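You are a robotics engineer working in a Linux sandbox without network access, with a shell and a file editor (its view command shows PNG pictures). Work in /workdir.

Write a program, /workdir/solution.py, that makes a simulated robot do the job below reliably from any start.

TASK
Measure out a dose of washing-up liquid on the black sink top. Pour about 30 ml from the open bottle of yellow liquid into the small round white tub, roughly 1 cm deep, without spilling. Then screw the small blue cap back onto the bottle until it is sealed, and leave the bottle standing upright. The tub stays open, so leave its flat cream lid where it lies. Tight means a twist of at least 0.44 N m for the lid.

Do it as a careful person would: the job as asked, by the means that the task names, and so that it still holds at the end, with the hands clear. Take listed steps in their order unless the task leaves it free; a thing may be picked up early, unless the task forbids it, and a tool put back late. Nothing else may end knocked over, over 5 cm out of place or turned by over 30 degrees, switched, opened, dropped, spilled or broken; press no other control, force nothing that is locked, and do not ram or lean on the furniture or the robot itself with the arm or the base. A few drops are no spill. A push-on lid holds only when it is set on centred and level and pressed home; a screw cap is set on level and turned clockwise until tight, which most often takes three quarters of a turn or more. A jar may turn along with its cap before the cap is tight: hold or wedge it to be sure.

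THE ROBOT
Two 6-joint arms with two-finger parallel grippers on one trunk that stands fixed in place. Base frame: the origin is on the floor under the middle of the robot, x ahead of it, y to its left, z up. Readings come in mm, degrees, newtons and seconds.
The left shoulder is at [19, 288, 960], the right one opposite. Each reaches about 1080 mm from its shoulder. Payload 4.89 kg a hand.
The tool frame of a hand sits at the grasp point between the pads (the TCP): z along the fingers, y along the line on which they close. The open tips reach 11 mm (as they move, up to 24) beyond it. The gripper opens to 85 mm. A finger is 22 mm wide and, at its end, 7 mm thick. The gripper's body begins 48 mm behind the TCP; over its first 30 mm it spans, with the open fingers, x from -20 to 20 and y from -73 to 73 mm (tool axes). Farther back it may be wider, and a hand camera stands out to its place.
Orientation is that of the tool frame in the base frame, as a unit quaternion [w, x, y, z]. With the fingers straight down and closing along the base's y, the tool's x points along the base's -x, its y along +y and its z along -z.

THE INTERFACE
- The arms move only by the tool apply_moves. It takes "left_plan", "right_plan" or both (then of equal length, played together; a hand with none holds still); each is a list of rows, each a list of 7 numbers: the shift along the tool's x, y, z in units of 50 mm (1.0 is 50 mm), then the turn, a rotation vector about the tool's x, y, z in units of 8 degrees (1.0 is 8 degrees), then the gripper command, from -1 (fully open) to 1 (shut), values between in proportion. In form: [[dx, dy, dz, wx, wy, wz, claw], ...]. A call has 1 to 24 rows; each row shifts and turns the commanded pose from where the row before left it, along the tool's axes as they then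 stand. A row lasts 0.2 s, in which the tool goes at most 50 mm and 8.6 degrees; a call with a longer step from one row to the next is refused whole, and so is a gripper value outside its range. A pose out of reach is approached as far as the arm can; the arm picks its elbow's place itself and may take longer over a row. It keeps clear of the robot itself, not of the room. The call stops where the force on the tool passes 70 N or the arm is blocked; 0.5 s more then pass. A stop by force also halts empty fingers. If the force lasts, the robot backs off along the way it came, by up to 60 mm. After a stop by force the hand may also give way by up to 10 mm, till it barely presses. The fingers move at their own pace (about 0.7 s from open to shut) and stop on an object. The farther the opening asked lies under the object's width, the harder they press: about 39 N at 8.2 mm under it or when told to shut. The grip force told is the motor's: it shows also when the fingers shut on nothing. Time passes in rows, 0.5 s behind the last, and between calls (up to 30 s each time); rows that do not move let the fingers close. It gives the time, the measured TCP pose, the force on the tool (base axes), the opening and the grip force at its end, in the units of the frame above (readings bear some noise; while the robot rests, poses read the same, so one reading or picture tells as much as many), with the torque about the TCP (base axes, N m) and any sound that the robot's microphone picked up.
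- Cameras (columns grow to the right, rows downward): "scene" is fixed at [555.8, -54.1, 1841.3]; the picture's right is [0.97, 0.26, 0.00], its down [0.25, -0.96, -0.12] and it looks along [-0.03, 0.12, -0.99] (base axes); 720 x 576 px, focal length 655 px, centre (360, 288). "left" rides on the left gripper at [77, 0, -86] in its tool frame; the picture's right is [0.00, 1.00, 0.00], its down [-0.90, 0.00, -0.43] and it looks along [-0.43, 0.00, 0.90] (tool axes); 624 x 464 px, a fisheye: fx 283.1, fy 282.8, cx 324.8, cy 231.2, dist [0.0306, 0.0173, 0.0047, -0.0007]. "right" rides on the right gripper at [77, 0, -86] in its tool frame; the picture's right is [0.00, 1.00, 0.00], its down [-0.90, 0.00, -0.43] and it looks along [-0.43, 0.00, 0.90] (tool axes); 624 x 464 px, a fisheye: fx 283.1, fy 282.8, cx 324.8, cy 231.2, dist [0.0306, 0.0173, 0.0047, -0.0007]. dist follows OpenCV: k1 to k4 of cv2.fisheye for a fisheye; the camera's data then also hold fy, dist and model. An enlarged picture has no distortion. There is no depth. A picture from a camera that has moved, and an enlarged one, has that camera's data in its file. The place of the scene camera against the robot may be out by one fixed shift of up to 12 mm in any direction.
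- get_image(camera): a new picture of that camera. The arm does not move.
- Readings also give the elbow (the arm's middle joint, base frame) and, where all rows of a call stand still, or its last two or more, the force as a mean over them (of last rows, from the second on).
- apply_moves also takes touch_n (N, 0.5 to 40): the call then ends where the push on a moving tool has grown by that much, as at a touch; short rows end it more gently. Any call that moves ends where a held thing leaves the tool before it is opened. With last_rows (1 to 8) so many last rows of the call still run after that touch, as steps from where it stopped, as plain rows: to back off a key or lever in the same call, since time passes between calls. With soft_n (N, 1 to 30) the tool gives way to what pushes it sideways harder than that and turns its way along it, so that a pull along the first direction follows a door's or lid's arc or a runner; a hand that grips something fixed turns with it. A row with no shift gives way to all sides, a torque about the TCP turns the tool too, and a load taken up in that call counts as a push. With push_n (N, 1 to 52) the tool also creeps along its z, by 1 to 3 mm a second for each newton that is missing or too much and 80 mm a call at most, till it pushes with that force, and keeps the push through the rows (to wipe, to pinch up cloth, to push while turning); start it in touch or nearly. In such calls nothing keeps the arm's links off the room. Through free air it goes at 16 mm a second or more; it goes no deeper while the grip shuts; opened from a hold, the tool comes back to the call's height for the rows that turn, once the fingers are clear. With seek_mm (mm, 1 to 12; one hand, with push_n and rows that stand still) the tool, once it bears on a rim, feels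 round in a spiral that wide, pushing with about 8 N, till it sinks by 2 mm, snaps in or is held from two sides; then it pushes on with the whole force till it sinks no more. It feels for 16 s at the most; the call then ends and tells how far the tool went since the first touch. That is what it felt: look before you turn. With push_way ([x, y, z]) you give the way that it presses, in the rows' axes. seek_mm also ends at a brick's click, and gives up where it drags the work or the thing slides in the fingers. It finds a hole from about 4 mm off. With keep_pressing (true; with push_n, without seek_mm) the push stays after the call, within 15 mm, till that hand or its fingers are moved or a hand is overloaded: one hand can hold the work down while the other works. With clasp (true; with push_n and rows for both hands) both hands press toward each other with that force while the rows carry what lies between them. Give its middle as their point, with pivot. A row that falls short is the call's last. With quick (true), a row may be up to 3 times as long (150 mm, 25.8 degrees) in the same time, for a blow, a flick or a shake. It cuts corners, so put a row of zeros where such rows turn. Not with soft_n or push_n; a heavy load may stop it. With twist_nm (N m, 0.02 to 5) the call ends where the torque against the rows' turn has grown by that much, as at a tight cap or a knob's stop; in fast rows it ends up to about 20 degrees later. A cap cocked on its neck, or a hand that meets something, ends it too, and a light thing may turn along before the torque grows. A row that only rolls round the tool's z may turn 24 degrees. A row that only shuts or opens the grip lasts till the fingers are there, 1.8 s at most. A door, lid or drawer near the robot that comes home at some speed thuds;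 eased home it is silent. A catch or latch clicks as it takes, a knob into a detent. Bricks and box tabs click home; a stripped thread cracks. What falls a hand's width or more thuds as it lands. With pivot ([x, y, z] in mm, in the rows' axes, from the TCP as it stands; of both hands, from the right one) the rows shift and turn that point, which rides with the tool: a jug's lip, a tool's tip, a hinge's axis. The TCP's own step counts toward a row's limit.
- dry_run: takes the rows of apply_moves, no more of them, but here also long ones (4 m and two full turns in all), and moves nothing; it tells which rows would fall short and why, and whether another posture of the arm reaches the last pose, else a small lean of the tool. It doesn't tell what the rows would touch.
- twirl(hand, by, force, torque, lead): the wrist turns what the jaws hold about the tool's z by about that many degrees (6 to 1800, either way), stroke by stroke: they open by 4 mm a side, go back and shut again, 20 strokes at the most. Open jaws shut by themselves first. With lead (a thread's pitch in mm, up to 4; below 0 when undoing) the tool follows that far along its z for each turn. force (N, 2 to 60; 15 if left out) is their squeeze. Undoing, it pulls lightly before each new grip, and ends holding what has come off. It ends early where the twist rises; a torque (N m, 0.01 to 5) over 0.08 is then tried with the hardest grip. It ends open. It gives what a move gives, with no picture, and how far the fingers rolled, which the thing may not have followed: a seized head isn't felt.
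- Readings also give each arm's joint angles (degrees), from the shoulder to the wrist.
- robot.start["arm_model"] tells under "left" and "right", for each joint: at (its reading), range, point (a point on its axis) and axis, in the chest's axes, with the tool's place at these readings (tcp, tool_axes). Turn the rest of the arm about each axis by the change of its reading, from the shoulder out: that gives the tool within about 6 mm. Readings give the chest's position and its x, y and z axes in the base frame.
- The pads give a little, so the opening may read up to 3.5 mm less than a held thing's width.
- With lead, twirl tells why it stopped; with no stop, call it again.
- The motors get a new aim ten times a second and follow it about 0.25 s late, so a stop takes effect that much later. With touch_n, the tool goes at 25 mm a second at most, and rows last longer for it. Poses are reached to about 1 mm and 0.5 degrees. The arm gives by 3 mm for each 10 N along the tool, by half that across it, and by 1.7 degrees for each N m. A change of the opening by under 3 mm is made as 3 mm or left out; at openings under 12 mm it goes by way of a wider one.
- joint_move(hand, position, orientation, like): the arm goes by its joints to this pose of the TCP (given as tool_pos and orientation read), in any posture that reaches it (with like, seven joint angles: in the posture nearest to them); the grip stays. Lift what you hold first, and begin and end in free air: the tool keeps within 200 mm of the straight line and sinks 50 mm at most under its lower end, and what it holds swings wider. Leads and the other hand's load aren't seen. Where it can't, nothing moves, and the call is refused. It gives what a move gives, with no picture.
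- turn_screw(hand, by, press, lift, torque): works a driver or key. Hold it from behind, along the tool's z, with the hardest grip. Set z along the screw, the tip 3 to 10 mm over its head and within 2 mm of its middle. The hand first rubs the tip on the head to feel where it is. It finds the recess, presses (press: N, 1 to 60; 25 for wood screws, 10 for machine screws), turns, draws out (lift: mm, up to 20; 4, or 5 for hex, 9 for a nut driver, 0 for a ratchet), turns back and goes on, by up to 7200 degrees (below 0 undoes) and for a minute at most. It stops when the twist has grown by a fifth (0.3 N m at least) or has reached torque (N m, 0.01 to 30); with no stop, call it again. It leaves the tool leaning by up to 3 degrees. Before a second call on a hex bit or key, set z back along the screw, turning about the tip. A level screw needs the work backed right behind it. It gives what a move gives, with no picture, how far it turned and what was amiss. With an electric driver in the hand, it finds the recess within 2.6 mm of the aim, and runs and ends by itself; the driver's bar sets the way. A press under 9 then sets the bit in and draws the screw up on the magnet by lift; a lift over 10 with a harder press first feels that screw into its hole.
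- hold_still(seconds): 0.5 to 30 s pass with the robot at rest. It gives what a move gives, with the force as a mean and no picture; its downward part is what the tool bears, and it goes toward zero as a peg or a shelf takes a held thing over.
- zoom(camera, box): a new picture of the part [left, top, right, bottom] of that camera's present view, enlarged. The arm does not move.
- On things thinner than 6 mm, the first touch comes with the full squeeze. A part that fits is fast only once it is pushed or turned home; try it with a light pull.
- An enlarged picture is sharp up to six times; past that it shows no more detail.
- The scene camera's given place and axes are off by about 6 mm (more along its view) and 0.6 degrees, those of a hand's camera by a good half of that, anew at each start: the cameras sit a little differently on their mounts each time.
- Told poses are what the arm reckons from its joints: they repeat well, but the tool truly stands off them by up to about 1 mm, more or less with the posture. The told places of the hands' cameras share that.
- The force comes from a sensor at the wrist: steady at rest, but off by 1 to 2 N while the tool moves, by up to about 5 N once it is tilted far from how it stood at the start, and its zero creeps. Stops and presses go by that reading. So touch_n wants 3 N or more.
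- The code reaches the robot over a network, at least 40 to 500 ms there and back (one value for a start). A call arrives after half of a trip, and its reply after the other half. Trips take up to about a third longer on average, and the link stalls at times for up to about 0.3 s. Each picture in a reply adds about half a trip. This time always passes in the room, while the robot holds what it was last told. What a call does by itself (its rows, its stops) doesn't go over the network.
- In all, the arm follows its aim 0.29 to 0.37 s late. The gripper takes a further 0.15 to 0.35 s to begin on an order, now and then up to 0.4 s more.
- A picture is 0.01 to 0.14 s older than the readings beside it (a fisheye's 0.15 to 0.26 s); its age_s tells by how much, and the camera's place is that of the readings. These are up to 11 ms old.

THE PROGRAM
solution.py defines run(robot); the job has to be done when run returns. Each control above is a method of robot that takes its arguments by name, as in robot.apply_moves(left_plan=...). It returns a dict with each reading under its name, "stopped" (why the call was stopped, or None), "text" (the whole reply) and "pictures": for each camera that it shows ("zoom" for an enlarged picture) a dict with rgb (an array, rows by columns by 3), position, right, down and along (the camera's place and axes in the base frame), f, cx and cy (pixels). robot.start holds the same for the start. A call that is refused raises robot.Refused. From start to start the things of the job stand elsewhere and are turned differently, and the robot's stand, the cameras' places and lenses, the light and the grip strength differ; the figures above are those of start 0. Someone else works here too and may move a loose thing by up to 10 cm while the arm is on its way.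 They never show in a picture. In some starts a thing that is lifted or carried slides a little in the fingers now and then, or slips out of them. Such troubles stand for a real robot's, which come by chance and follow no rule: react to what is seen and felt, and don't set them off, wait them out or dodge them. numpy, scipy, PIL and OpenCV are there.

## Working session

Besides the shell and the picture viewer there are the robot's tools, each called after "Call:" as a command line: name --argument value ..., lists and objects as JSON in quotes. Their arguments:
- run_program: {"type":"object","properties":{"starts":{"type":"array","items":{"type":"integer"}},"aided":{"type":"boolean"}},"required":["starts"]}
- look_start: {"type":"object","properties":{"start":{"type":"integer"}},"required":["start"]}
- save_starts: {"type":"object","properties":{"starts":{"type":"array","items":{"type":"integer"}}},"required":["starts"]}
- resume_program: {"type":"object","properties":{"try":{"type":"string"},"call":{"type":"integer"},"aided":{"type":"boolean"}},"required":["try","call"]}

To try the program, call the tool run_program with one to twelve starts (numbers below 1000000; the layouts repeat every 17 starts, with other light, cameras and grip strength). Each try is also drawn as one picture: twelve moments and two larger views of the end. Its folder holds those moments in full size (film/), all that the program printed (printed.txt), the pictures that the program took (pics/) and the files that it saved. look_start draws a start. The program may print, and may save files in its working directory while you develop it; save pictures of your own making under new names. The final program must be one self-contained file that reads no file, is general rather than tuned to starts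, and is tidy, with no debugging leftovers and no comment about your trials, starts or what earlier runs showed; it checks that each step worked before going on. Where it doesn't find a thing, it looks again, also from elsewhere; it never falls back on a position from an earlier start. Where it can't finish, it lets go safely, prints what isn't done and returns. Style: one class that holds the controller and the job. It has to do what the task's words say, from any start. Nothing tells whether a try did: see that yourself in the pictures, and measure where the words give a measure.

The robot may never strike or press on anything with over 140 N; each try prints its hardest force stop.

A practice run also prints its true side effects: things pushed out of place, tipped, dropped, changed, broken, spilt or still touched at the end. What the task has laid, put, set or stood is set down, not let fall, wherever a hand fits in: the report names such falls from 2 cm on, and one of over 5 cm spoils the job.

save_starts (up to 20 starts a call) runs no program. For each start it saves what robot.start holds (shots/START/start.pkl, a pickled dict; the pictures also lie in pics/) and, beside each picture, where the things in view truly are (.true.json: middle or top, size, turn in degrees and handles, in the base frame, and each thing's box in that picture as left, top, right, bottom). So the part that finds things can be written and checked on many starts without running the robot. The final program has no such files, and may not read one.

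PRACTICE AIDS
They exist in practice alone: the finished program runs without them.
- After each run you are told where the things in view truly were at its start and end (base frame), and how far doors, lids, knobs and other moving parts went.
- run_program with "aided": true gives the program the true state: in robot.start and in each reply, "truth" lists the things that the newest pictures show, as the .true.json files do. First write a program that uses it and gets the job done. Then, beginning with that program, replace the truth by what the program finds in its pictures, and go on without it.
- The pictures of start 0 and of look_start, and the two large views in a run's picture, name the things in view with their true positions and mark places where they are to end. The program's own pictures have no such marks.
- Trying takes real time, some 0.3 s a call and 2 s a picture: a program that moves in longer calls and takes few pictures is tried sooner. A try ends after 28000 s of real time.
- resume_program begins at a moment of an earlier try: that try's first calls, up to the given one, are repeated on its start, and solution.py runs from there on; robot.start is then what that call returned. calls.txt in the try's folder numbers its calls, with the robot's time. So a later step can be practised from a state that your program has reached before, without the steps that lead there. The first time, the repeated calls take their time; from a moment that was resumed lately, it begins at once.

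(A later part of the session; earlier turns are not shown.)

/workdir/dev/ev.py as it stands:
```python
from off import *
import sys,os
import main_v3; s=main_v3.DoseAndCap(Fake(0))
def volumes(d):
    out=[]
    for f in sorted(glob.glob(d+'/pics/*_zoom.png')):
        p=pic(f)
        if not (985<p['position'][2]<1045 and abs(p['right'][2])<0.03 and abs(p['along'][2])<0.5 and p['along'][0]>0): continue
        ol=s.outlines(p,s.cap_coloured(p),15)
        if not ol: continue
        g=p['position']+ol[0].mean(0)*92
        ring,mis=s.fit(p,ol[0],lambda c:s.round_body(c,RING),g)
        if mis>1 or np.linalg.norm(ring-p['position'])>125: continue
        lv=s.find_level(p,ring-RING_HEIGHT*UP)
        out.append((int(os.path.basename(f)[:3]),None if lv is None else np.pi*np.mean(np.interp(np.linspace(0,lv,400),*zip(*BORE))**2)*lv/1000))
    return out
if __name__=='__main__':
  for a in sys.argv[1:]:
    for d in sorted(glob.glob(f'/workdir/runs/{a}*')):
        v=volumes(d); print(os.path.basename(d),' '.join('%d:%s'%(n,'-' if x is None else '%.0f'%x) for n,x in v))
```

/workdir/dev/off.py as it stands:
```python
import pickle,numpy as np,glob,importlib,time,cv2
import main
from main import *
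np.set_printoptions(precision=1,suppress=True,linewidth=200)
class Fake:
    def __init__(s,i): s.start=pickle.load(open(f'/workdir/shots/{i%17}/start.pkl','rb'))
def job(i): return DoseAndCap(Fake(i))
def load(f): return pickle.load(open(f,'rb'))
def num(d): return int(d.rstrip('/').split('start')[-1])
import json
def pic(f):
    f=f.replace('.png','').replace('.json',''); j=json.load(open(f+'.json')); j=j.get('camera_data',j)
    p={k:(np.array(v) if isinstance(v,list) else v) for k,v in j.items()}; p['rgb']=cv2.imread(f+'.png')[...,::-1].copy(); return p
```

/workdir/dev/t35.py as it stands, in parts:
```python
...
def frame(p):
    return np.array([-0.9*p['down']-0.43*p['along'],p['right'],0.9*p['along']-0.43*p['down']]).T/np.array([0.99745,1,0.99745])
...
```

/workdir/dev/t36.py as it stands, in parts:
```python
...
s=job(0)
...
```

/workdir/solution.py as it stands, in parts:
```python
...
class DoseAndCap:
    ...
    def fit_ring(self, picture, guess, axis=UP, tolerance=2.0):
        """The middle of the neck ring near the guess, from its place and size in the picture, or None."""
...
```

Call:
run_program --starts '[128,129,130,131,132,133,134,135,136,137]'

```text
start 128: the program ran to its end; ended at 198 s after 116 calls; force stops 0; side effects: none; picture: runs/042_start128/film.png
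truly, at the start (base frame, mm): detergent bottle middle [751.0, 106.0, 934.0], turned 69.0 degrees; food tub middle [612.0, -66.0, 844.0], turned -160.0 degrees; air fryer timer dial middle [698.0, 347.0, 1066.0], turned to 0.0 degrees (shut 0.0, open 270.0); silicone spoon middle [500.0, 448.0, 965.0], turned -90.0 degrees; air fryer temperature dial middle [698.0, 437.0, 1066.0], turned to 0.0 degrees (shut 0.0, open 270.0); silicone spoon middle [453.0, 495.0, 966.0], turned 180.0 degrees; silicone spoon middle [547.0, 495.0, 965.0], turned 0.0 degrees; white cloth middle [495.0, 649.0, 1264.0], its own corners [[398.0, 654.0, 955.0], [592.0, 645.0, 947.0], [603.0, 666.0, 1160.0], [396.0, 656.0, 1156.0]], 3% lying open; squashed roll of baking paper middle [780.0, 440.0, 1176.0], turned -90.0 degrees; silicone spoon middle [500.0, 541.0, 961.0], turned 89.0 degrees; utensil pot middle [500.0, 495.0, 898.0], turned -90.0 degrees; air fryer basket middle [754.0, 392.0, 922.0], slid to 0.0 (shut 0.0, open 145.0); lid middle [520.0, 220.0, 838.0], turned -90.0 degrees; kitchen tap lever middle [850.0, -219.0, 1029.0], turned to 0.0 degrees (shut 0.0, open 90.0)
truly, at the end (base frame, mm): detergent bottle middle [593.0, 26.0, 934.0], turned 85.0 degrees; food tub middle [612.0, -66.0, 844.0], turned -160.0 degrees; lid middle [593.0, 26.0, 1034.0], turned 10.0 degrees; silicone spoon middle [500.0, 448.0, 965.0], turned -90.0 degrees; silicone spoon middle [453.0, 495.0, 966.0], turned 180.0 degrees; lid middle [720.0, 0.0, 835.0], turned -90.0 degrees; air fryer timer dial middle [698.0, 347.0, 1066.0], turned to 0.0 degrees (shut 0.0, open 270.0); soap dispenser pump middle [870.0, 29.0, 988.0], slid to -0.0 (shut 0.0, open 13.0); silicone spoon middle [547.0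, 495.0, 965.0], turned 0.0 degrees; white cloth middle [495.0, 649.0, 1264.0], its own corners [[398.0, 654.0, 955.0], [592.0, 645.0, 947.0], [603.0, 666.0, 1160.0], [396.0, 656.0, 1156.0]], 3% lying open; air fryer temperature dial middle [698.0, 437.0, 1066.0], turned to 0.0 degrees (shut 0.0, open 270.0); silicone spoon middle [500.0, 541.0, 961.0], turned 89.0 degrees; kitchen tap lever middle [850.0, -219.0, 1029.0], turned to 0.0 degrees (shut 0.0, open 90.0); soap dispenser middle [870.0, 19.0, 898.0], turned -90.0 degrees; utensil pot middle [500.0, 495.0, 898.0], turned -90.0 degrees; squashed roll of baking paper middle [780.0, 440.0, 1176.0], turned -90.0 degrees
truly, parts that move: air fryer timer dial turns from 0 (shut) to 270 (open) degrees: 0 at the start, 0 to 0 on the way, 0 at the end; air fryer temperature dial turns from 0 (shut) to 270 (open) degrees: 0 at the start, 0 to 0 on the way, 0 at the end; air fryer basket slides from 0 (shut) to 145 (open) mm: 0 at the start, 0 to 0 on the way, 0 at the end; kitchen tap lever turns from 0 (shut) to 90 (open) degrees: 0 at the start, 0 to 0 on the way, 0 at the end; soap dispenser pump slides from 0 (shut) to 13 (open) mm: -0 at the start, -0 to -0 on the way, -0 at the end
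Poured about 31 ml into the tub.
The dose is in the tub, and the closed bottle stands upright.

start 129: the program ran to its end; ended at 265 s after 144 calls; force stops 0; side effects: none; picture: runs/042_start129/film.png
truly, at the start (base frame, mm): detergent bottle middle [674.0, 32.0, 934.0], turned 73.0 degrees; food tub middle [575.0, -173.0, 844.0], turned 50.0 degrees; air fryer timer dial middle [748.0, 297.0, 1066.0], turned to 0.0 degrees (shut 0.0, open 270.0); silicone spoon middle [550.0, 398.0, 965.0], turned -90.0 degrees; air fryer temperature dial middle [748.0, 387.0, 1066.0], turned to 0.0 degrees (shut 0.0, open 270.0); silicone spoon middle [503.0, 445.0, 966.0], turned 180.0 degrees; silicone spoon middle [597.0, 445.0, 965.0], turned 0.0 degrees; silicone spoon middle [550.0, 490.0, 961.0], turned 89.0 degrees; squashed roll of baking paper middle [830.0, 390.0, 1176.0], turned -90.0 degrees; white cloth middle [545.0, 599.0, 1264.0], its own corners [[448.0, 604.0, 955.0], [642.0, 595.0, 947.0], [653.0, 615.0, 1160.0], [446.0, 605.0, 1156.0]], 3% lying open; lid middle [570.0, 170.0, 838.0], turned -90.0 degrees; utensil pot middle [550.0, 445.0, 898.0], turned -90.0 degrees; air fryer basket middle [804.0, 342.0, 922.0], slid to 0.0 (shut 0.0, open 145.0)
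truly, at the end (base frame, mm): detergent bottle middle [631.0, -48.0, 934.0], turned 85.0 degrees; food tub middle [575.0, -173.0, 844.0], turned 50.0 degrees; lid middle [631.0, -48.0, 1034.0], turned -9.0 degrees; silicone spoon middle [503.0, 445.0, 966.0], turned 180.0 degrees; silicone spoon middle [550.0, 398.0, 965.0], turned -90.0 degrees; white cloth middle [545.0, 599.0, 1264.0], its own corners [[448.0, 604.0, 955.0], [642.0, 595.0, 947.0], [653.0, 615.0, 1160.0], [446.0, 605.0, 1156.0]], 3% lying open; lid middle [770.0, -50.0, 835.0], turned -90.0 degrees; silicone spoon middle [597.0, 445.0, 965.0], turned 0.0 degrees; silicone spoon middle [550.0, 490.0, 961.0], turned 89.0 degrees; soap dispenser pump middle [920.0, -35.0, 988.0], slid to -0.0 (shut 0.0, open 13.0); kitchen tap lever middle [900.0, -269.0, 1029.0], turned to 0.0 degrees (shut 0.0, open 90.0); air fryer timer dial middle [748.0, 297.0, 1066.0], turned to 0.0 degrees (shut 0.0, open 270.0); air fryer temperature dial middle [748.0, 387.0, 1066.0], turned to 0.0 degrees (shut 0.0, open 270.0); utensil pot middle [550.0, 445.0, 898.0], turned -90.0 degrees; soap dispenser middle [920.0, -45.0, 898.0], turned -90.0 degrees; squashed roll of baking paper middle [830.0, 390.0, 1176.0], turned -90.0 degrees
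truly, parts that move: air fryer timer dial turns from 0 (shut) to 270 (open) degrees: 0 at the start, 0 to 0 on the way, 0 at the end; air fryer temperature dial turns from 0 (shut) to 270 (open) degrees: 0 at the start, 0 to 0 on the way, 0 at the end; air fryer basket slides from 0 (shut) to 145 (open) mm: 0 at the start, 0 to 0 on the way, 0 at the end; kitchen tap lever turns from 0 (shut) to 90 (open) degrees: 0 at the start, 0 to 0 on the way, 0 at the end; soap dispenser pump slides from 0 (shut) to 13 (open) mm: -0 at the start, -0 to -0 on the way, -0 at the end
Poured about 34 ml into the tub.
The dose is in the tub, and the closed bottle stands upright.

start 130: the program ran to its end; ended at 190 s after 101 calls; force stops 0; side effects: none; picture: runs/042_start130/film.png
truly, at the start (base frame, mm): detergent bottle middle [659.0, 57.0, 934.0], turned -169.0 degrees; food tub middle [573.0, -57.0, 844.0], turned 35.0 degrees; silicone spoon middle [600.0, 398.0, 965.0], turned -90.0 degrees; silicone spoon middle [553.0, 445.0, 966.0], turned 180.0 degrees; air fryer timer dial middle [798.0, 297.0, 1066.0], turned to 0.0 degrees (shut 0.0, open 270.0); silicone spoon middle [647.0, 445.0, 965.0], turned 0.0 degrees; air fryer temperature dial middle [798.0, 387.0, 1066.0], turned to 0.0 degrees (shut 0.0, open 270.0); silicone spoon middle [600.0, 491.0, 961.0], turned 89.0 degrees; lid middle [620.0, 170.0, 838.0], turned -90.0 degrees; utensil pot middle [600.0, 445.0, 898.0], turned -90.0 degrees; white cloth middle [595.0, 599.0, 1264.0], its own corners [[498.0, 604.0, 955.0], [692.0, 595.0, 947.0], [703.0, 616.0, 1160.0], [496.0, 606.0, 1156.0]], 3% lying open; squashed roll of baking paper middle [880.0, 390.0, 1176.0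], turned -90.0 degrees; air fryer basket middle [854.0, 342.0, 922.0], slid to 0.0 (shut 0.0, open 145.0)
truly, at the end (base frame, mm): detergent bottle middle [687.0, -40.0, 934.0], turned -155.0 degrees; food tub middle [573.0, -57.0, 844.0], turned 35.0 degrees; lid middle [687.0, -40.0, 1034.0], turned 11.0 degrees; silicone spoon middle [553.0, 445.0, 966.0], turned 180.0 degrees; lid middle [820.0, -50.0, 835.0], turned -90.0 degrees; silicone spoon middle [600.0, 398.0, 965.0], turned -90.0 degrees; soap dispenser pump middle [970.0, -50.0, 988.0], slid to -0.0 (shut 0.0, open 13.0); white cloth middle [595.0, 599.0, 1264.0], its own corners [[498.0, 604.0, 955.0], [692.0, 595.0, 947.0], [703.0, 616.0, 1160.0], [496.0, 606.0, 1156.0]], 3% lying open; kitchen tap lever middle [950.0, -269.0, 1029.0], turned to 0.0 degrees (shut 0.0, open 90.0); silicone spoon middle [600.0, 491.0, 961.0], turned 89.0 degrees; silicone spoon middle [647.0, 445.0, 965.0], turned 0.0 degrees; soap dispenser middle [970.0, -60.0, 898.0], turned -90.0 degrees; air fryer timer dial middle [798.0, 297.0, 1066.0], turned to 0.0 degrees (shut 0.0, open 270.0); utensil pot middle [600.0, 445.0, 898.0], turned -90.0 degrees; air fryer temperature dial middle [798.0, 387.0, 1066.0], turned to 0.0 degrees (shut 0.0, open 270.0); sponge middle [978.0, -210.0, 850.0]
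truly, parts that move: air fryer timer dial turns from 0 (shut) to 270 (open) degrees: 0 at the start, 0 to 0 on the way, 0 at the end; air fryer temperature dial turns from 0 (shut) to 270 (open) degrees: 0 at the start, 0 to 0 on the way, 0 at the end; air fryer basket slides from 0 (shut) to 145 (open) mm: 0 at the start, 0 to 0 on the way, 0 at the end; soap dispenser pump slides from 0 (shut) to 13 (open) mm: -0 at the start, -0 to -0 on the way, -0 at the end; kitchen tap lever turns from 0 (shut) to 90 (open) degrees: 0 at the start, 0 to 0 on the way, 0 at the end
Poured about 28 ml into the tub.
The dose is in the tub, and the closed bottle stands upright.

start 131: the program ran to its end; ended at 189 s after 107 calls; force stops 0; side effects: none; picture: runs/042_start131/film.png
truly, at the start (base frame, mm): detergent bottle middle [670.0, 69.0, 934.0], turned 161.0 degrees; food tub middle [656.0, -98.0, 844.0], turned 45.0 degrees; silicone spoon middle [600.0, 398.0, 965.0], turned -90.0 degrees; air fryer timer dial middle [798.0, 297.0, 1066.0], turned to 0.0 degrees (shut 0.0, open 270.0); silicone spoon middle [553.0, 445.0, 966.0], turned 180.0 degrees; air fryer temperature dial middle [798.0, 387.0, 1066.0], turned to 0.0 degrees (shut 0.0, open 270.0); silicone spoon middle [647.0, 445.0, 965.0], turned 0.0 degrees; silicone spoon middle [600.0, 491.0, 961.0], turned 89.0 degrees; squashed roll of baking paper middle [880.0, 390.0, 1176.0], turned -90.0 degrees; white cloth middle [595.0, 599.0, 1264.0], its own corners [[498.0, 604.0, 955.0], [692.0, 595.0, 947.0], [703.0, 616.0, 1160.0], [496.0, 606.0, 1156.0]], 3% lying open; utensil pot middle [600.0, 445.0, 898.0], turned -90.0 degrees; lid middle [620.0, 170.0, 838.0],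 turned -90.0 degrees; air fryer basket middle [854.0, 342.0, 922.0], slid to 0.0 (shut 0.0, open 145.0)
truly, at the end (base frame, mm): detergent bottle middle [674.0, -2.0, 934.0], turned 171.0 degrees; food tub middle [656.0, -98.0, 844.0], turned 45.0 degrees; lid middle [674.0, -2.0, 1034.0], turned 2.0 degrees; silicone spoon middle [553.0, 445.0, 966.0], turned 180.0 degrees; lid middle [820.0, -50.0, 835.0], turned -90.0 degrees; silicone spoon middle [600.0, 398.0, 965.0], turned -90.0 degrees; soap dispenser pump middle [943.0, -80.0, 988.0], slid to -0.0 (shut 0.0, open 13.0); white cloth middle [595.0, 599.0, 1264.0], its own corners [[498.0, 604.0, 955.0], [692.0, 595.0, 947.0], [703.0, 616.0, 1160.0], [496.0, 606.0, 1156.0]], 3% lying open; silicone spoon middle [600.0, 491.0, 961.0], turned 89.0 degrees; air fryer timer dial middle [798.0, 297.0, 1066.0], turned to 0.0 degrees (shut 0.0, open 270.0); silicone spoon middle [647.0, 445.0, 965.0], turned 0.0 degrees; soap dispenser middle [943.0, -90.0, 898.0], turned -90.0 degrees; kitchen tap lever middle [950.0, -269.0, 1029.0], turned to 0.0 degrees (shut 0.0, open 90.0); utensil pot middle [600.0, 445.0, 898.0], turned -90.0 degrees; air fryer temperature dial middle [798.0, 387.0, 1066.0], turned to 0.0 degrees (shut 0.0, open 270.0)
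truly, parts that move: air fryer timer dial turns from 0 (shut) to 270 (open) degrees: 0 at the start, 0 to 0 on the way, 0 at the end; air fryer temperature dial turns from 0 (shut) to 270 (open) degrees: 0 at the start, 0 to 0 on the way, 0 at the end; air fryer basket slides from 0 (shut) to 145 (open) mm: 0 at the start, 0 to 0 on the way, 0 at the end; soap dispenser pump slides from 0 (shut) to 13 (open) mm: -0 at the start, -0 to -0 on the way, -0 at the end; kitchen tap lever turns from 0 (shut) to 90 (open) degrees: 0 at the start, 0 to 0 on the way, 0 at the end
Poured about 30 ml into the tub.
The dose is in the tub, and the closed bottle stands upright.

start 132: the program ran to its end; ended at 239 s after 141 calls; force stops 0; side effects: none; picture: runs/042_start132/film.png
truly, at the start (base frame, mm): detergent bottle middle [655.0, 154.0, 934.0], turned 176.0 degrees; food tub middle [637.0, -171.0, 844.0], turned 17.0 degrees; silicone spoon middle [550.0, 398.0, 965.0], turned -90.0 degrees; silicone spoon middle [503.0, 445.0, 966.0], turned 180.0 degrees; white cloth middle [545.0, 599.0, 1264.0], its own corners [[448.0, 604.0, 955.0], [642.0, 595.0, 947.0], [653.0, 615.0, 1160.0], [446.0, 605.0, 1156.0]], 3% lying open; air fryer timer dial middle [748.0, 297.0, 1066.0], turned to 0.0 degrees (shut 0.0, open 270.0); silicone spoon middle [597.0, 445.0, 965.0], turned 0.0 degrees; silicone spoon middle [550.0, 490.0, 961.0], turned 89.0 degrees; air fryer temperature dial middle [748.0, 387.0, 1066.0], turned to 0.0 degrees (shut 0.0, open 270.0)
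truly, at the end (base frame, mm): detergent bottle middle [640.0, -46.0, 934.0], turned 175.0 degrees; food tub middle [637.0, -171.0, 844.0], turned 17.0 degrees; lid middle [640.0, -46.0, 1034.0], turned 8.0 degrees; silicone spoon middle [503.0, 445.0, 966.0], turned 180.0 degrees; silicone spoon middle [550.0, 398.0, 965.0], turned -90.0 degrees; lid middle [770.0, -50.0, 835.0], turned -90.0 degrees; white cloth middle [545.0, 599.0, 1264.0], its own corners [[448.0, 604.0, 955.0], [642.0, 595.0, 947.0], [653.0, 615.0, 1160.0], [446.0, 605.0, 1156.0]], 3% lying open; soap dispenser pump middle [920.0, -137.0, 988.0], slid to -0.0 (shut 0.0, open 13.0); silicone spoon middle [597.0, 445.0, 965.0], turned 0.0 degrees; silicone spoon middle [550.0, 490.0, 961.0], turned 89.0 degrees; kitchen tap lever middle [900.0, -269.0, 1029.0], turned to 0.0 degrees (shut 0.0, open 90.0); air fryer timer dial middle [748.0, 297.0, 1066.0], turned to 0.0 degrees (shut 0.0, open 270.0); air fryer temperature dial middle [748.0, 387.0, 1066.0], turned to 0.0 degrees (shut 0.0, open 270.0); utensil pot middle [550.0, 445.0, 898.0], turned -90.0 degrees; soap dispenser middle [920.0, -147.0, 898.0], turned -90.0 degrees; squashed roll of baking paper middle [830.0, 390.0, 1176.0], turned -90.0 degrees
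truly, parts that move: air fryer timer dial turns from 0 (shut) to 270 (open) degrees: 0 at the start, 0 to 0 on the way, 0 at the end; air fryer temperature dial turns from 0 (shut) to 270 (open) degrees: 0 at the start, 0 to 0 on the way, 0 at the end; kitchen tap lever turns from 0 (shut) to 90 (open) degrees: 0 at the start, 0 to 0 on the way, 0 at the end; air fryer basket slides from 0 (shut) to 145 (open) mm: 0 at the start, 0 to 0 on the way, 0 at the end; soap dispenser pump slides from 0 (shut) to 13 (open) mm: -0 at the start, -0 to -0 on the way, -0 at the end
Poured about 32 ml into the tub.
The dose is in the tub, and the closed bottle stands upright.

start 133: the program ran to its end; ended at 212 s after 111 calls; force stops 0; side effects: none; picture: runs/042_start133/film.png
truly, at the start (base frame, mm): detergent bottle middle [583.0, 44.0, 934.0], turned -155.0 degrees; food tub middle [531.0, -127.0, 844.0], turned 83.0 degrees; silicone spoon middle [550.0, 398.0, 965.0], turned -90.0 degrees; air fryer timer dial middle [748.0, 297.0, 1066.0], turned to 0.0 degrees (shut 0.0, open 270.0); silicone spoon middle [503.0, 445.0, 966.0], turned 180.0 degrees; silicone spoon middle [597.0, 445.0, 965.0], turned 0.0 degrees; air fryer temperature dial middle [748.0, 387.0, 1066.0], turned to 0.0 degrees (shut 0.0, open 270.0); silicone spoon middle [550.0, 491.0, 961.0], turned 89.0 degrees; white cloth middle [545.0, 599.0, 1264.0], its own corners [[448.0, 604.0, 955.0], [642.0, 595.0, 947.0], [653.0, 616.0, 1160.0], [446.0, 606.0, 1156.0]], 3% lying open; squashed roll of baking paper middle [830.0, 390.0, 1176.0], turned -90.0 degrees; utensil pot middle [550.0, 445.0, 898.0], turned -90.0 degrees; lid middle [570.0, 170.0, 838.0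], turned -90.0 degrees; air fryer basket middle [804.0, 342.0, 922.0], slid to 0.0 (shut 0.0, open 145.0)
truly, at the end (base frame, mm): detergent bottle middle [639.0, -45.0, 934.0], turned -149.0 degrees; food tub middle [531.0, -127.0, 844.0], turned 83.0 degrees; lid middle [639.0, -45.0, 1034.0], turned 6.0 degrees; silicone spoon middle [503.0, 445.0, 966.0], turned 180.0 degrees; silicone spoon middle [550.0, 398.0, 965.0], turned -90.0 degrees; lid middle [770.0, -50.0, 835.0], turned -90.0 degrees; white cloth middle [545.0, 599.0, 1264.0], its own corners [[448.0, 604.0, 955.0], [642.0, 595.0, 947.0], [653.0, 616.0, 1160.0], [446.0, 606.0, 1156.0]], 3% lying open; silicone spoon middle [597.0, 445.0, 965.0], turned 0.0 degrees; silicone spoon middle [550.0, 491.0, 961.0], turned 89.0 degrees; kitchen tap lever middle [900.0, -269.0, 1029.0], turned to 0.0 degrees (shut 0.0, open 90.0); air fryer timer dial middle [748.0, 297.0, 1066.0], turned to 0.0 degrees (shut 0.0, open 270.0); air fryer temperature dial middle [748.0, 387.0, 1066.0], turned to 0.0 degrees (shut 0.0, open 270.0); soap dispenser pump middle [920.0, 100.0, 988.0], slid to -0.0 (shut 0.0, open 13.0); utensil pot middle [550.0, 445.0, 898.0], turned -90.0 degrees; sponge middle [928.0, -60.0, 850.0]; plastic tray middle [928.0, -100.0, 841.0], turned -90.0 degrees
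truly, parts that move: air fryer timer dial turns from 0 (shut) to 270 (open) degrees: 0 at the start, 0 to 0 on the way, 0 at the end; air fryer temperature dial turns from 0 (shut) to 270 (open) degrees: 0 at the start, 0 to 0 on the way, 0 at the end; air fryer basket slides from 0 (shut) to 145 (open) mm: 0 at the start, 0 to 0 on the way, 0 at the end; kitchen tap lever turns from 0 (shut) to 90 (open) degrees: 0 at the start, 0 to 0 on the way, 0 at the end; soap dispenser pump slides from 0 (shut) to 13 (open) mm: -0 at the start, -0 to -0 on the way, -0 at the end
Poured about 32 ml into the tub.
The dose is in the tub, and the closed bottle stands upright.

start 134: the program ran to its end; ended at 205 s after 112 calls; force stops 0; side effects: none; picture: runs/042_start134/film.png
truly, at the start (base frame, mm): detergent bottle middle [610.0, -42.0, 934.0], turned -113.0 degrees; food tub middle [808.0, -152.0, 844.0], turned 1.0 degrees; air fryer timer dial middle [748.0, 297.0, 1066.0], turned to 0.0 degrees (shut 0.0, open 270.0); silicone spoon middle [550.0, 398.0, 965.0], turned -90.0 degrees; silicone spoon middle [503.0, 445.0, 966.0], turned 180.0 degrees; air fryer temperature dial middle [748.0, 387.0, 1066.0], turned to 0.0 degrees (shut 0.0, open 270.0); silicone spoon middle [597.0, 445.0, 965.0], turned 0.0 degrees; silicone spoon middle [550.0, 490.0, 961.0], turned 89.0 degrees; squashed roll of baking paper middle [830.0, 390.0, 1176.0], turned -90.0 degrees; lid middle [570.0, 170.0, 838.0], turned -90.0 degrees; white cloth middle [545.0, 599.0, 1264.0], its own corners [[448.0, 604.0, 955.0], [642.0, 595.0, 947.0], [653.0, 615.0, 1160.0], [446.0, 605.0, 1156.0]], 3% lying open; utensil pot middle [550.0, 445.0, 898.0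], turned -90.0 degrees; air fryer basket middle [804.0, 342.0, 922.0], slid to 0.0 (shut 0.0, open 145.0)
truly, at the end (base frame, mm): detergent bottle middle [635.0, -41.0, 934.0], turned -99.0 degrees; food tub middle [808.0, -152.0, 844.0], turned 1.0 degrees; lid middle [635.0, -41.0, 1034.0], turned 8.0 degrees; silicone spoon middle [503.0, 445.0, 966.0], turned 180.0 degrees; silicone spoon middle [550.0, 398.0, 965.0], turned -90.0 degrees; lid middle [770.0, -50.0, 835.0], turned -90.0 degrees; white cloth middle [545.0, 599.0, 1264.0], its own corners [[448.0, 604.0, 955.0], [642.0, 595.0, 947.0], [653.0, 615.0, 1160.0], [446.0, 605.0, 1156.0]], 3% lying open; soap dispenser pump middle [920.0, -111.0, 988.0], slid to -0.0 (shut 0.0, open 13.0); silicone spoon middle [597.0, 445.0, 965.0], turned 0.0 degrees; silicone spoon middle [550.0, 490.0, 961.0], turned 89.0 degrees; kitchen tap lever middle [900.0, -269.0, 1029.0], turned to 0.0 degrees (shut 0.0, open 90.0); air fryer timer dial middle [748.0, 297.0, 1066.0], turned to 0.0 degrees (shut 0.0, open 270.0); air fryer temperature dial middle [748.0, 387.0, 1066.0], turned to 0.0 degrees (shut 0.0, open 270.0); utensil pot middle [550.0, 445.0, 898.0], turned -90.0 degrees; soap dispenser middle [920.0, -121.0, 898.0], turned -90.0 degrees; squashed roll of baking paper middle [830.0, 390.0, 1176.0], turned -90.0 degrees
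truly, parts that move: air fryer timer dial turns from 0 (shut) to 270 (open) degrees: 0 at the start, 0 to 0 on the way, 0 at the end; air fryer temperature dial turns from 0 (shut) to 270 (open) degrees: 0 at the start, 0 to 0 on the way, 0 at the end; air fryer basket slides from 0 (shut) to 145 (open) mm: 0 at the start, 0 to 0 on the way, 0 at the end; kitchen tap lever turns from 0 (shut) to 90 (open) degrees: 0 at the start, 0 to 0 on the way, 0 at the end; soap dispenser pump slides from 0 (shut) to 13 (open) mm: -0 at the start, -0 to -0 on the way, -0 at the end
Poured about 28 ml into the tub.
The dose is in the tub, and the closed bottle stands upright.

start 135: the program ran to its end; ended at 210 s after 108 calls; force stops 0; side effects: none; picture: runs/042_start135/film.png
truly, at the start (base frame, mm): detergent bottle middle [606.0, 82.0, 934.0], turned 153.0 degrees; food tub middle [465.0, -69.0, 844.0], turned -126.0 degrees; air fryer timer dial middle [698.0, 347.0, 1066.0], turned to 0.0 degrees (shut 0.0, open 270.0); silicone spoon middle [500.0, 448.0, 965.0], turned -90.0 degrees; squashed roll of baking paper middle [780.0, 440.0, 1176.0], turned -90.0 degrees; kitchen tap lever middle [850.0, -219.0, 1029.0], turned to 0.0 degrees (shut 0.0, open 90.0); silicone spoon middle [453.0, 495.0, 966.0], turned 180.0 degrees; silicone spoon middle [547.0, 495.0, 965.0], turned 0.0 degrees; white cloth middle [495.0, 649.0, 1264.0], its own corners [[398.0, 654.0, 955.0], [592.0, 645.0, 947.0], [604.0, 666.0, 1160.0], [396.0, 655.0, 1156.0]], 3% lying open; silicone spoon middle [500.0, 540.0, 961.0], turned 89.0 degrees; lid middle [520.0, 220.0, 838.0], turned -90.0 degrees; utensil pot middle [500.0, 495.0, 898.0], turned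 -90.0 degrees; air fryer basket middle [754.0, 392.0, 922.0], slid to 0.0 (shut 0.0, open 145.0); lid middle [720.0, 0.0, 835.0], turned -90.0 degrees; soap dispenser pump middle [870.0, 29.0, 988.0], slid to -0.0 (shut 0.0, open 13.0)
truly, at the end (base frame, mm): detergent bottle middle [577.0, 11.0, 934.0], turned 163.0 degrees; food tub middle [465.0, -69.0, 844.0], turned -126.0 degrees; lid middle [577.0, 11.0, 1034.0], turned 2.0 degrees; silicone spoon middle [500.0, 448.0, 965.0], turned -90.0 degrees; silicone spoon middle [453.0, 495.0, 966.0], turned 180.0 degrees; lid middle [720.0, 0.0, 835.0], turned -90.0 degrees; air fryer timer dial middle [698.0, 347.0, 1066.0], turned to 0.0 degrees (shut 0.0, open 270.0); silicone spoon middle [547.0, 495.0, 965.0], turned 0.0 degrees; white cloth middle [495.0, 649.0, 1264.0], its own corners [[398.0, 654.0, 955.0], [592.0, 645.0, 947.0], [604.0, 666.0, 1160.0], [396.0, 655.0, 1156.0]], 3% lying open; air fryer temperature dial middle [698.0, 437.0, 1066.0], turned to 0.0 degrees (shut 0.0, open 270.0); silicone spoon middle [500.0, 540.0, 961.0], turned 89.0 degrees; soap dispenser pump middle [870.0, 29.0, 988.0], slid to -0.0 (shut 0.0, open 13.0); kitchen tap lever middle [850.0, -219.0, 1029.0], turned to 0.0 degrees (shut 0.0, open 90.0); utensil pot middle [500.0, 495.0, 898.0], turned -90.0 degrees; squashed roll of baking paper middle [780.0, 440.0, 1176.0], turned -90.0 degrees; soap dispenser middle [870.0, 19.0, 898.0], turned -90.0 degrees
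truly, parts that move: air fryer timer dial turns from 0 (shut) to 270 (open) degrees: 0 at the start, 0 to 0 on the way, 0 at the end; kitchen tap lever turns from 0 (shut) to 90 (open) degrees: 0 at the start, 0 to 0 on the way, 0 at the end; air fryer basket slides from 0 (shut) to 145 (open) mm: 0 at the start, 0 to 0 on the way, 0 at the end; soap dispenser pump slides from 0 (shut) to 13 (open) mm: -0 at the start, -0 to -0 on the way, -0 at the end; air fryer temperature dial turns from 0 (shut) to 270 (open) degrees: 0 at the start, 0 to 0 on the way, 0 at the end
Poured about 30 ml into the tub.
The dose is in the tub, and the closed bottle stands upright.

start 136: the program ran to its end; ended at 206 s after 115 calls; force stops 0; side effects: none; picture: runs/042_start136/film.png
truly, at the start (base frame, mm): detergent bottle middle [511.0, -14.0, 934.0], turned -40.0 degrees; food tub middle [714.0, -98.0, 844.0], turned -94.0 degrees; silicone spoon middle [550.0, 448.0, 965.0], turned -90.0 degrees; air fryer timer dial middle [748.0, 347.0, 1066.0], turned to 0.0 degrees (shut 0.0, open 270.0); silicone spoon middle [503.0, 495.0, 966.0], turned 180.0 degrees; air fryer temperature dial middle [748.0, 437.0, 1066.0], turned to 0.0 degrees (shut 0.0, open 270.0); silicone spoon middle [597.0, 495.0, 965.0], turned 0.0 degrees
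truly, at the end (base frame, mm): detergent bottle middle [634.0, 15.0, 934.0], turned -35.0 degrees; food tub middle [714.0, -98.0, 844.0], turned -93.0 degrees; lid middle [634.0, 15.0, 1034.0], turned 7.0 degrees; silicone spoon middle [550.0, 448.0, 965.0], turned -90.0 degrees; lid middle [770.0, 0.0, 835.0], turned -90.0 degrees; silicone spoon middle [503.0, 495.0, 966.0], turned 180.0 degrees; soap dispenser pump middle [920.0, -76.0, 988.0], slid to -0.0 (shut 0.0, open 13.0); kitchen tap lever middle [900.0, -219.0, 1029.0], turned to 0.0 degrees (shut 0.0, open 90.0); silicone spoon middle [597.0, 495.0, 965.0], turned 0.0 degrees; white cloth middle [545.0, 649.0, 1264.0], its own corners [[448.0, 654.0, 955.0], [642.0, 645.0, 947.0], [653.0, 666.0, 1160.0], [446.0, 656.0, 1156.0]], 3% lying open; silicone spoon middle [550.0, 541.0, 961.0], turned 89.0 degrees; air fryer timer dial middle [748.0, 347.0, 1066.0], turned to 0.0 degrees (shut 0.0, open 270.0); air fryer temperature dial middle [748.0, 437.0, 1066.0], turned to 0.0 degrees (shut 0.0, open 270.0); soap dispenser middle [920.0, -86.0, 898.0], turned -90.0 degrees; utensil pot middle [550.0, 495.0, 898.0], turned -90.0 degrees
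truly, parts that move: air fryer timer dial turns from 0 (shut) to 270 (open) degrees: 0 at the start, 0 to 0 on the way, 0 at the end; air fryer temperature dial turns from 0 (shut) to 270 (open) degrees: 0 at the start, 0 to 0 on the way, 0 at the end; kitchen tap lever turns from 0 (shut) to 90 (open) degrees: 0 at the start, 0 to 0 on the way, 0 at the end; soap dispenser pump slides from 0 (shut) to 13 (open) mm: -0 at the start, -0 to -0 on the way, -0 at the end; air fryer basket slides from 0 (shut) to 145 (open) mm: 0 at the start, 0 to 0 on the way, 0 at the end; sink cupboard left door turns from 0 (shut) to 95 (open) degrees: 0 at the start, 0 to 0 on the way, 0 at the end
Poured about 32 ml into the tub.
The dose is in the tub, and the closed bottle stands upright.

start 137: the program ran to its end; ended at 195 s after 101 calls; force stops 0; side effects: none; picture: runs/042_start137/film.png
truly, at the start (base frame, mm): detergent bottle middle [695.0, 47.0, 934.0], turned 107.0 degrees; food tub middle [566.0, -158.0, 844.0], turned 0.0 degrees; silicone spoon middle [600.0, 398.0, 965.0], turned -90.0 degrees; silicone spoon middle [553.0, 445.0, 966.0], turned 180.0 degrees; air fryer timer dial middle [798.0, 297.0, 1066.0], turned to 0.0 degrees (shut 0.0, open 270.0); silicone spoon middle [647.0, 445.0, 965.0], turned 0.0 degrees; white cloth middle [595.0, 599.0, 1264.0], its own corners [[498.0, 604.0, 955.0], [692.0, 595.0, 947.0], [703.0, 615.0, 1160.0], [496.0, 605.0, 1156.0]], 3% lying open; silicone spoon middle [600.0, 490.0, 961.0], turned 89.0 degrees; air fryer temperature dial middle [798.0, 387.0, 1066.0], turned to 0.0 degrees (shut 0.0, open 270.0); utensil pot middle [600.0, 445.0, 898.0], turned -90.0 degrees; squashed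 roll of baking paper middle [880.0, 390.0, 1176.0], turned -90.0 degrees; lid middle [620.0, 170.0, 838.0], turned -90.0 degrees
truly, at the end (base frame, mm): detergent bottle middle [690.0, -41.0, 934.0], turned 115.0 degrees; food tub middle [566.0, -158.0, 844.0], turned 0.0 degrees; lid middle [690.0, -41.0, 1034.0], turned 8.0 degrees; silicone spoon middle [553.0, 445.0, 966.0], turned 180.0 degrees; lid middle [820.0, -50.0, 835.0], turned -90.0 degrees; silicone spoon middle [600.0, 398.0, 965.0], turned -90.0 degrees; white cloth middle [595.0, 599.0, 1264.0], its own corners [[498.0, 604.0, 955.0], [692.0, 595.0, 947.0], [703.0, 615.0, 1160.0], [496.0, 605.0, 1156.0]], 3% lying open; soap dispenser pump middle [970.0, -117.0, 988.0], slid to -0.0 (shut 0.0, open 13.0); kitchen tap lever middle [950.0, -269.0, 1029.0], turned to 0.0 degrees (shut 0.0, open 90.0); silicone spoon middle [600.0, 490.0, 961.0], turned 89.0 degrees; silicone spoon middle [647.0, 445.0, 965.0], turned 0.0 degrees; soap dispenser middle [970.0, -127.0, 898.0], turned -90.0 degrees; air fryer timer dial middle [798.0, 297.0, 1066.0], turned to 0.0 degrees (shut 0.0, open 270.0); utensil pot middle [600.0, 445.0, 898.0], turned -90.0 degrees; air fryer temperature dial middle [798.0, 387.0, 1066.0], turned to 0.0 degrees (shut 0.0, open 270.0)
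truly, parts that move: air fryer timer dial turns from 0 (shut) to 270 (open) degrees: 0 at the start, 0 to 0 on the way, 0 at the end; air fryer temperature dial turns from 0 (shut) to 270 (open) degrees: 0 at the start, 0 to 0 on the way, 0 at the end; soap dispenser pump slides from 0 (shut) to 13 (open) mm: -0 at the start, -0 to -0 on the way, -0 at the end; kitchen tap lever turns from 0 (shut) to 90 (open) degrees: 0 at the start, 0 to 0 on the way, 0 at the end; air fryer basket slides from 0 (shut) to 145 (open) mm: 0 at the start, 0 to 0 on the way, 0 at the end
Poured about 30 ml into the tub.
The dose is in the tub, and the closed bottle stands upright.
```

```bash
cd /workdir/dev; python ev.py 042; cat > t44.py <<'E'
from t36 import *
for d in sorted(glob.glob(f'/workdir/runs/{sys.argv[1]}*')):
  row=[]; x0=None
  for f in sorted(glob.glob(d+'/pics/*_zoom.png')):
    z=pic(f); R=frame(z)
    if abs(z['along'][2])>0.6: continue
    ring=s.fit_ring(z,z['position']+R@np.array([-5,0,82.]),R[:,0])
    if ring is None: continue
    loc=R.T@(ring-z['position'])
    if x0 is None: x0=loc[0]
    row.append('%s%.0f'%('t' if R[2,0]<.99 else '',loc[0]-x0))
  c=open(d+'/calls.txt').read()
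  print(d[-3:],' '.join(row),'| twirls',c.count('twirl'),'left pics',len(glob.glob(d+'/pics/*_left.png'))-1)
E
python t44.py 042; ls ../runs/042_start128/film; grep -h -v "^[0-9]* [0-9.]* s [a-z_]*$" ../runs/042*/calls.txt | head
```

```text
042_start128 18:357 22:357 26:357 28:356 31:357 33:356 73:329 75:328 79:328 82:327
042_start129 18:336 21:336 26:336 28:336 31:337 81:300 85:297 87:300 90:301 93:297 95:299 98:298 106:311 109:300 113:297 115:298 117:300 121:299 124:299
042_start130 18:392 21:392 26:392 28:392 30:392 63:365 65:365 67:364 71:365 75:364
042_start131 18:333 21:333 26:333 28:333 68:305 70:304 74:304 78:304
042_start132 18:293 22:291 35:291 37:292 39:292 42:292 66:296 69:284 73:281 75:281 78:281 110:- 112:262 116:259 119:259
042_start133 18:359 22:360 26:360 29:358 69:327 71:329 74:330 77:329 81:329
042_start134 18:358 21:358 26:359 28:359 30:359 71:333 73:332 75:332 79:331 82:332
042_start135 18:355 22:355 27:355 29:354 31:353 72:323 74:324 76:325 80:324 83:324
042_start136 18:329 21:329 26:329 28:331 30:331 78:296 80:296 84:297 87:297
042_start137 18:381 21:382 26:382 28:381 30:381 63:352 65:353 67:353 71:353 75:352
128 0 -0 -0 -0 -0 -0 t-0 t-0 t-0 t-0 t-0 -1 -1 -1 -1 | twirls 1 left pics 1
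129 0 0 0 -2 -7 t-7 t-7 t-7 t-7 t-9 t-12 -12 -13 1 -21 -21 2 2 2 t-5 -17 -17 1 1 1 1 1 | twirls 1 left pics 1
130 0 -1 -1 -1 -1 t-1 t-1 t-1 t-1 -1 -1 -1 -1 -0 | twirls 1 left pics 1
131 0 -0 -0 -0 t-0 t-0 t-0 t-0 t-0 -1 -1 -1 0 | twirls 1 left pics 1
132 0 0 0 -0 0 -1 t-2 t-2 t-12 -15 -16 -0 -0 -0 t-0 t-0 t-0 t-0 -4 -4 -5 -1 | twirls 1 left pics 1
133 0 -1 -1 -1 t-1 t-1 t-1 t-1 t-1 -1 -1 -1 -1 0 | twirls 1 left pics 1
134 0 -0 -0 -0 -0 t-0 t-0 t-0 t-0 t-0 -0 -0 -0 -0 -0 | twirls 1 left pics 1
135 0 1 1 1 1 t1 t1 t1 t1 t1 1 1 1 1 1 | twirls 1 left pics 1
136 0 1 1 1 1 t1 t1 t1 t1 t1 t1 1 1 1 -0 | twirls 1 left pics 1
137 0 -0 -0 -0 -0 t-0 t-0 t-0 t-0 -0 -1 -1 -1 0 | twirls 1 left pics 1
00_0s.png
01_12s.png
02_24s.png
03_45s.png
04_60s.png
05_74s.png
06_86s.png
07_100s.png
08_117s.png
09_141s.png
10_181s.png
11_198s.png
```

View /workdir/runs/042_start129/film.png

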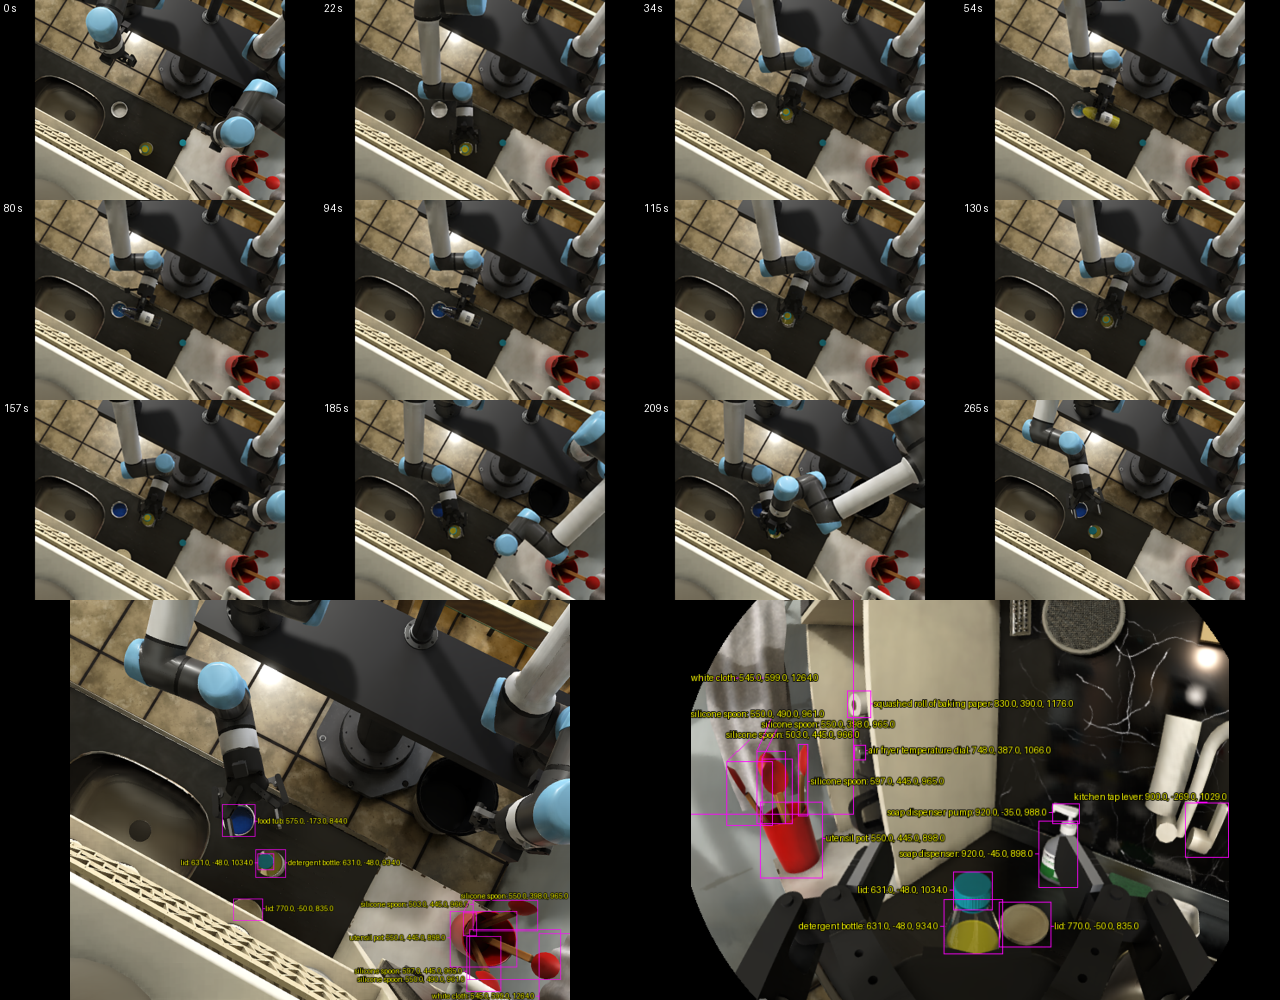

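```bash
cd /workdir && cmp solution.py dev/main_v5.py && echo same && wc -l solution.py && python -c "import ast;t=ast.parse(open('solution.py').read());print([n.name for n in t.body if isinstance(n,(ast.ClassDef,ast.FunctionDef))])" && grep -nE "open\(|pickle|truth|imwrite|\.save\(|np\.load|start [0-9]" solution.py; ls runs | tail -12; for d in runs/042_*; do echo "== $d"; tail -4 $d/printed.txt; done
```

```text
same
1201 solution.py
['DoseAndCap', 'run']
040_start123
041_start123
042_start128
042_start129
042_start130
042_start131
042_start132
042_start133
042_start134
042_start135
042_start136
042_start137
== runs/042_start128
Poured about 31 ml into the tub.
The dose is in the tub, and the closed bottle stands upright.
== runs/042_start129
Poured about 34 ml into the tub.
The dose is in the tub, and the closed bottle stands upright.
== runs/042_start130
Poured about 28 ml into the tub.
The dose is in the tub, and the closed bottle stands upright.
== runs/042_start131
Poured about 30 ml into the tub.
The dose is in the tub, and the closed bottle stands upright.
== runs/042_start132
Poured about 32 ml into the tub.
The dose is in the tub, and the closed bottle stands upright.
== runs/042_start133
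Poured about 32 ml into the tub.
The dose is in the tub, and the closed bottle stands upright.
== runs/042_start134
Poured about 28 ml into the tub.
The dose is in the tub, and the closed bottle stands upright.
== runs/042_start135
Poured about 30 ml into the tub.
The dose is in the tub, and the closed bottle stands upright.
== runs/042_start136
Poured about 32 ml into the tub.
The dose is in the tub, and the closed bottle stands upright.
== runs/042_start137
Poured about 30 ml into the tub.
The dose is in the tub, and the closed bottle stands upright.
```

View /workdir/runs/042_start132/film.png

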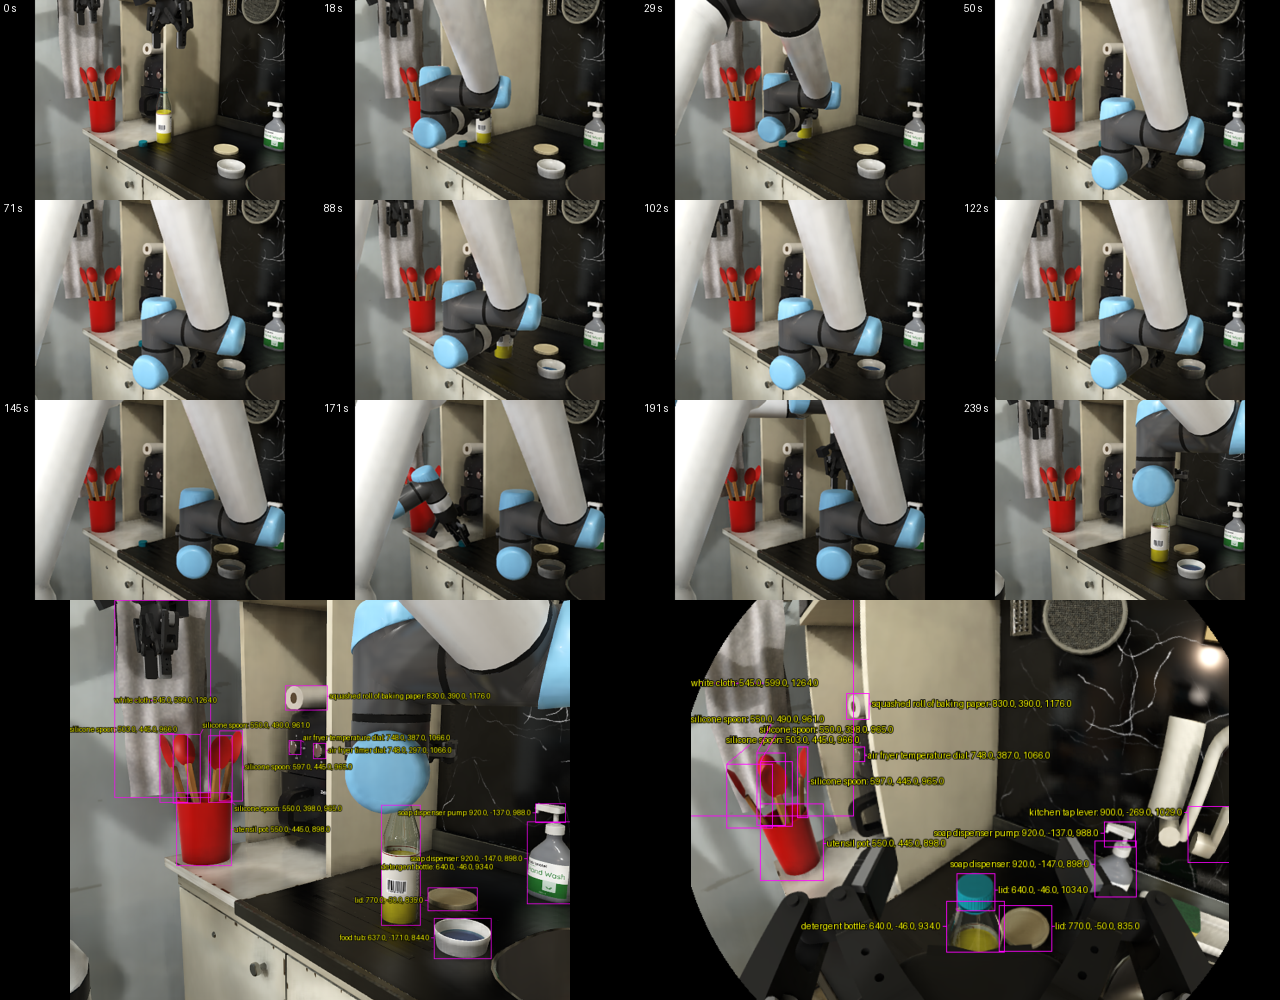

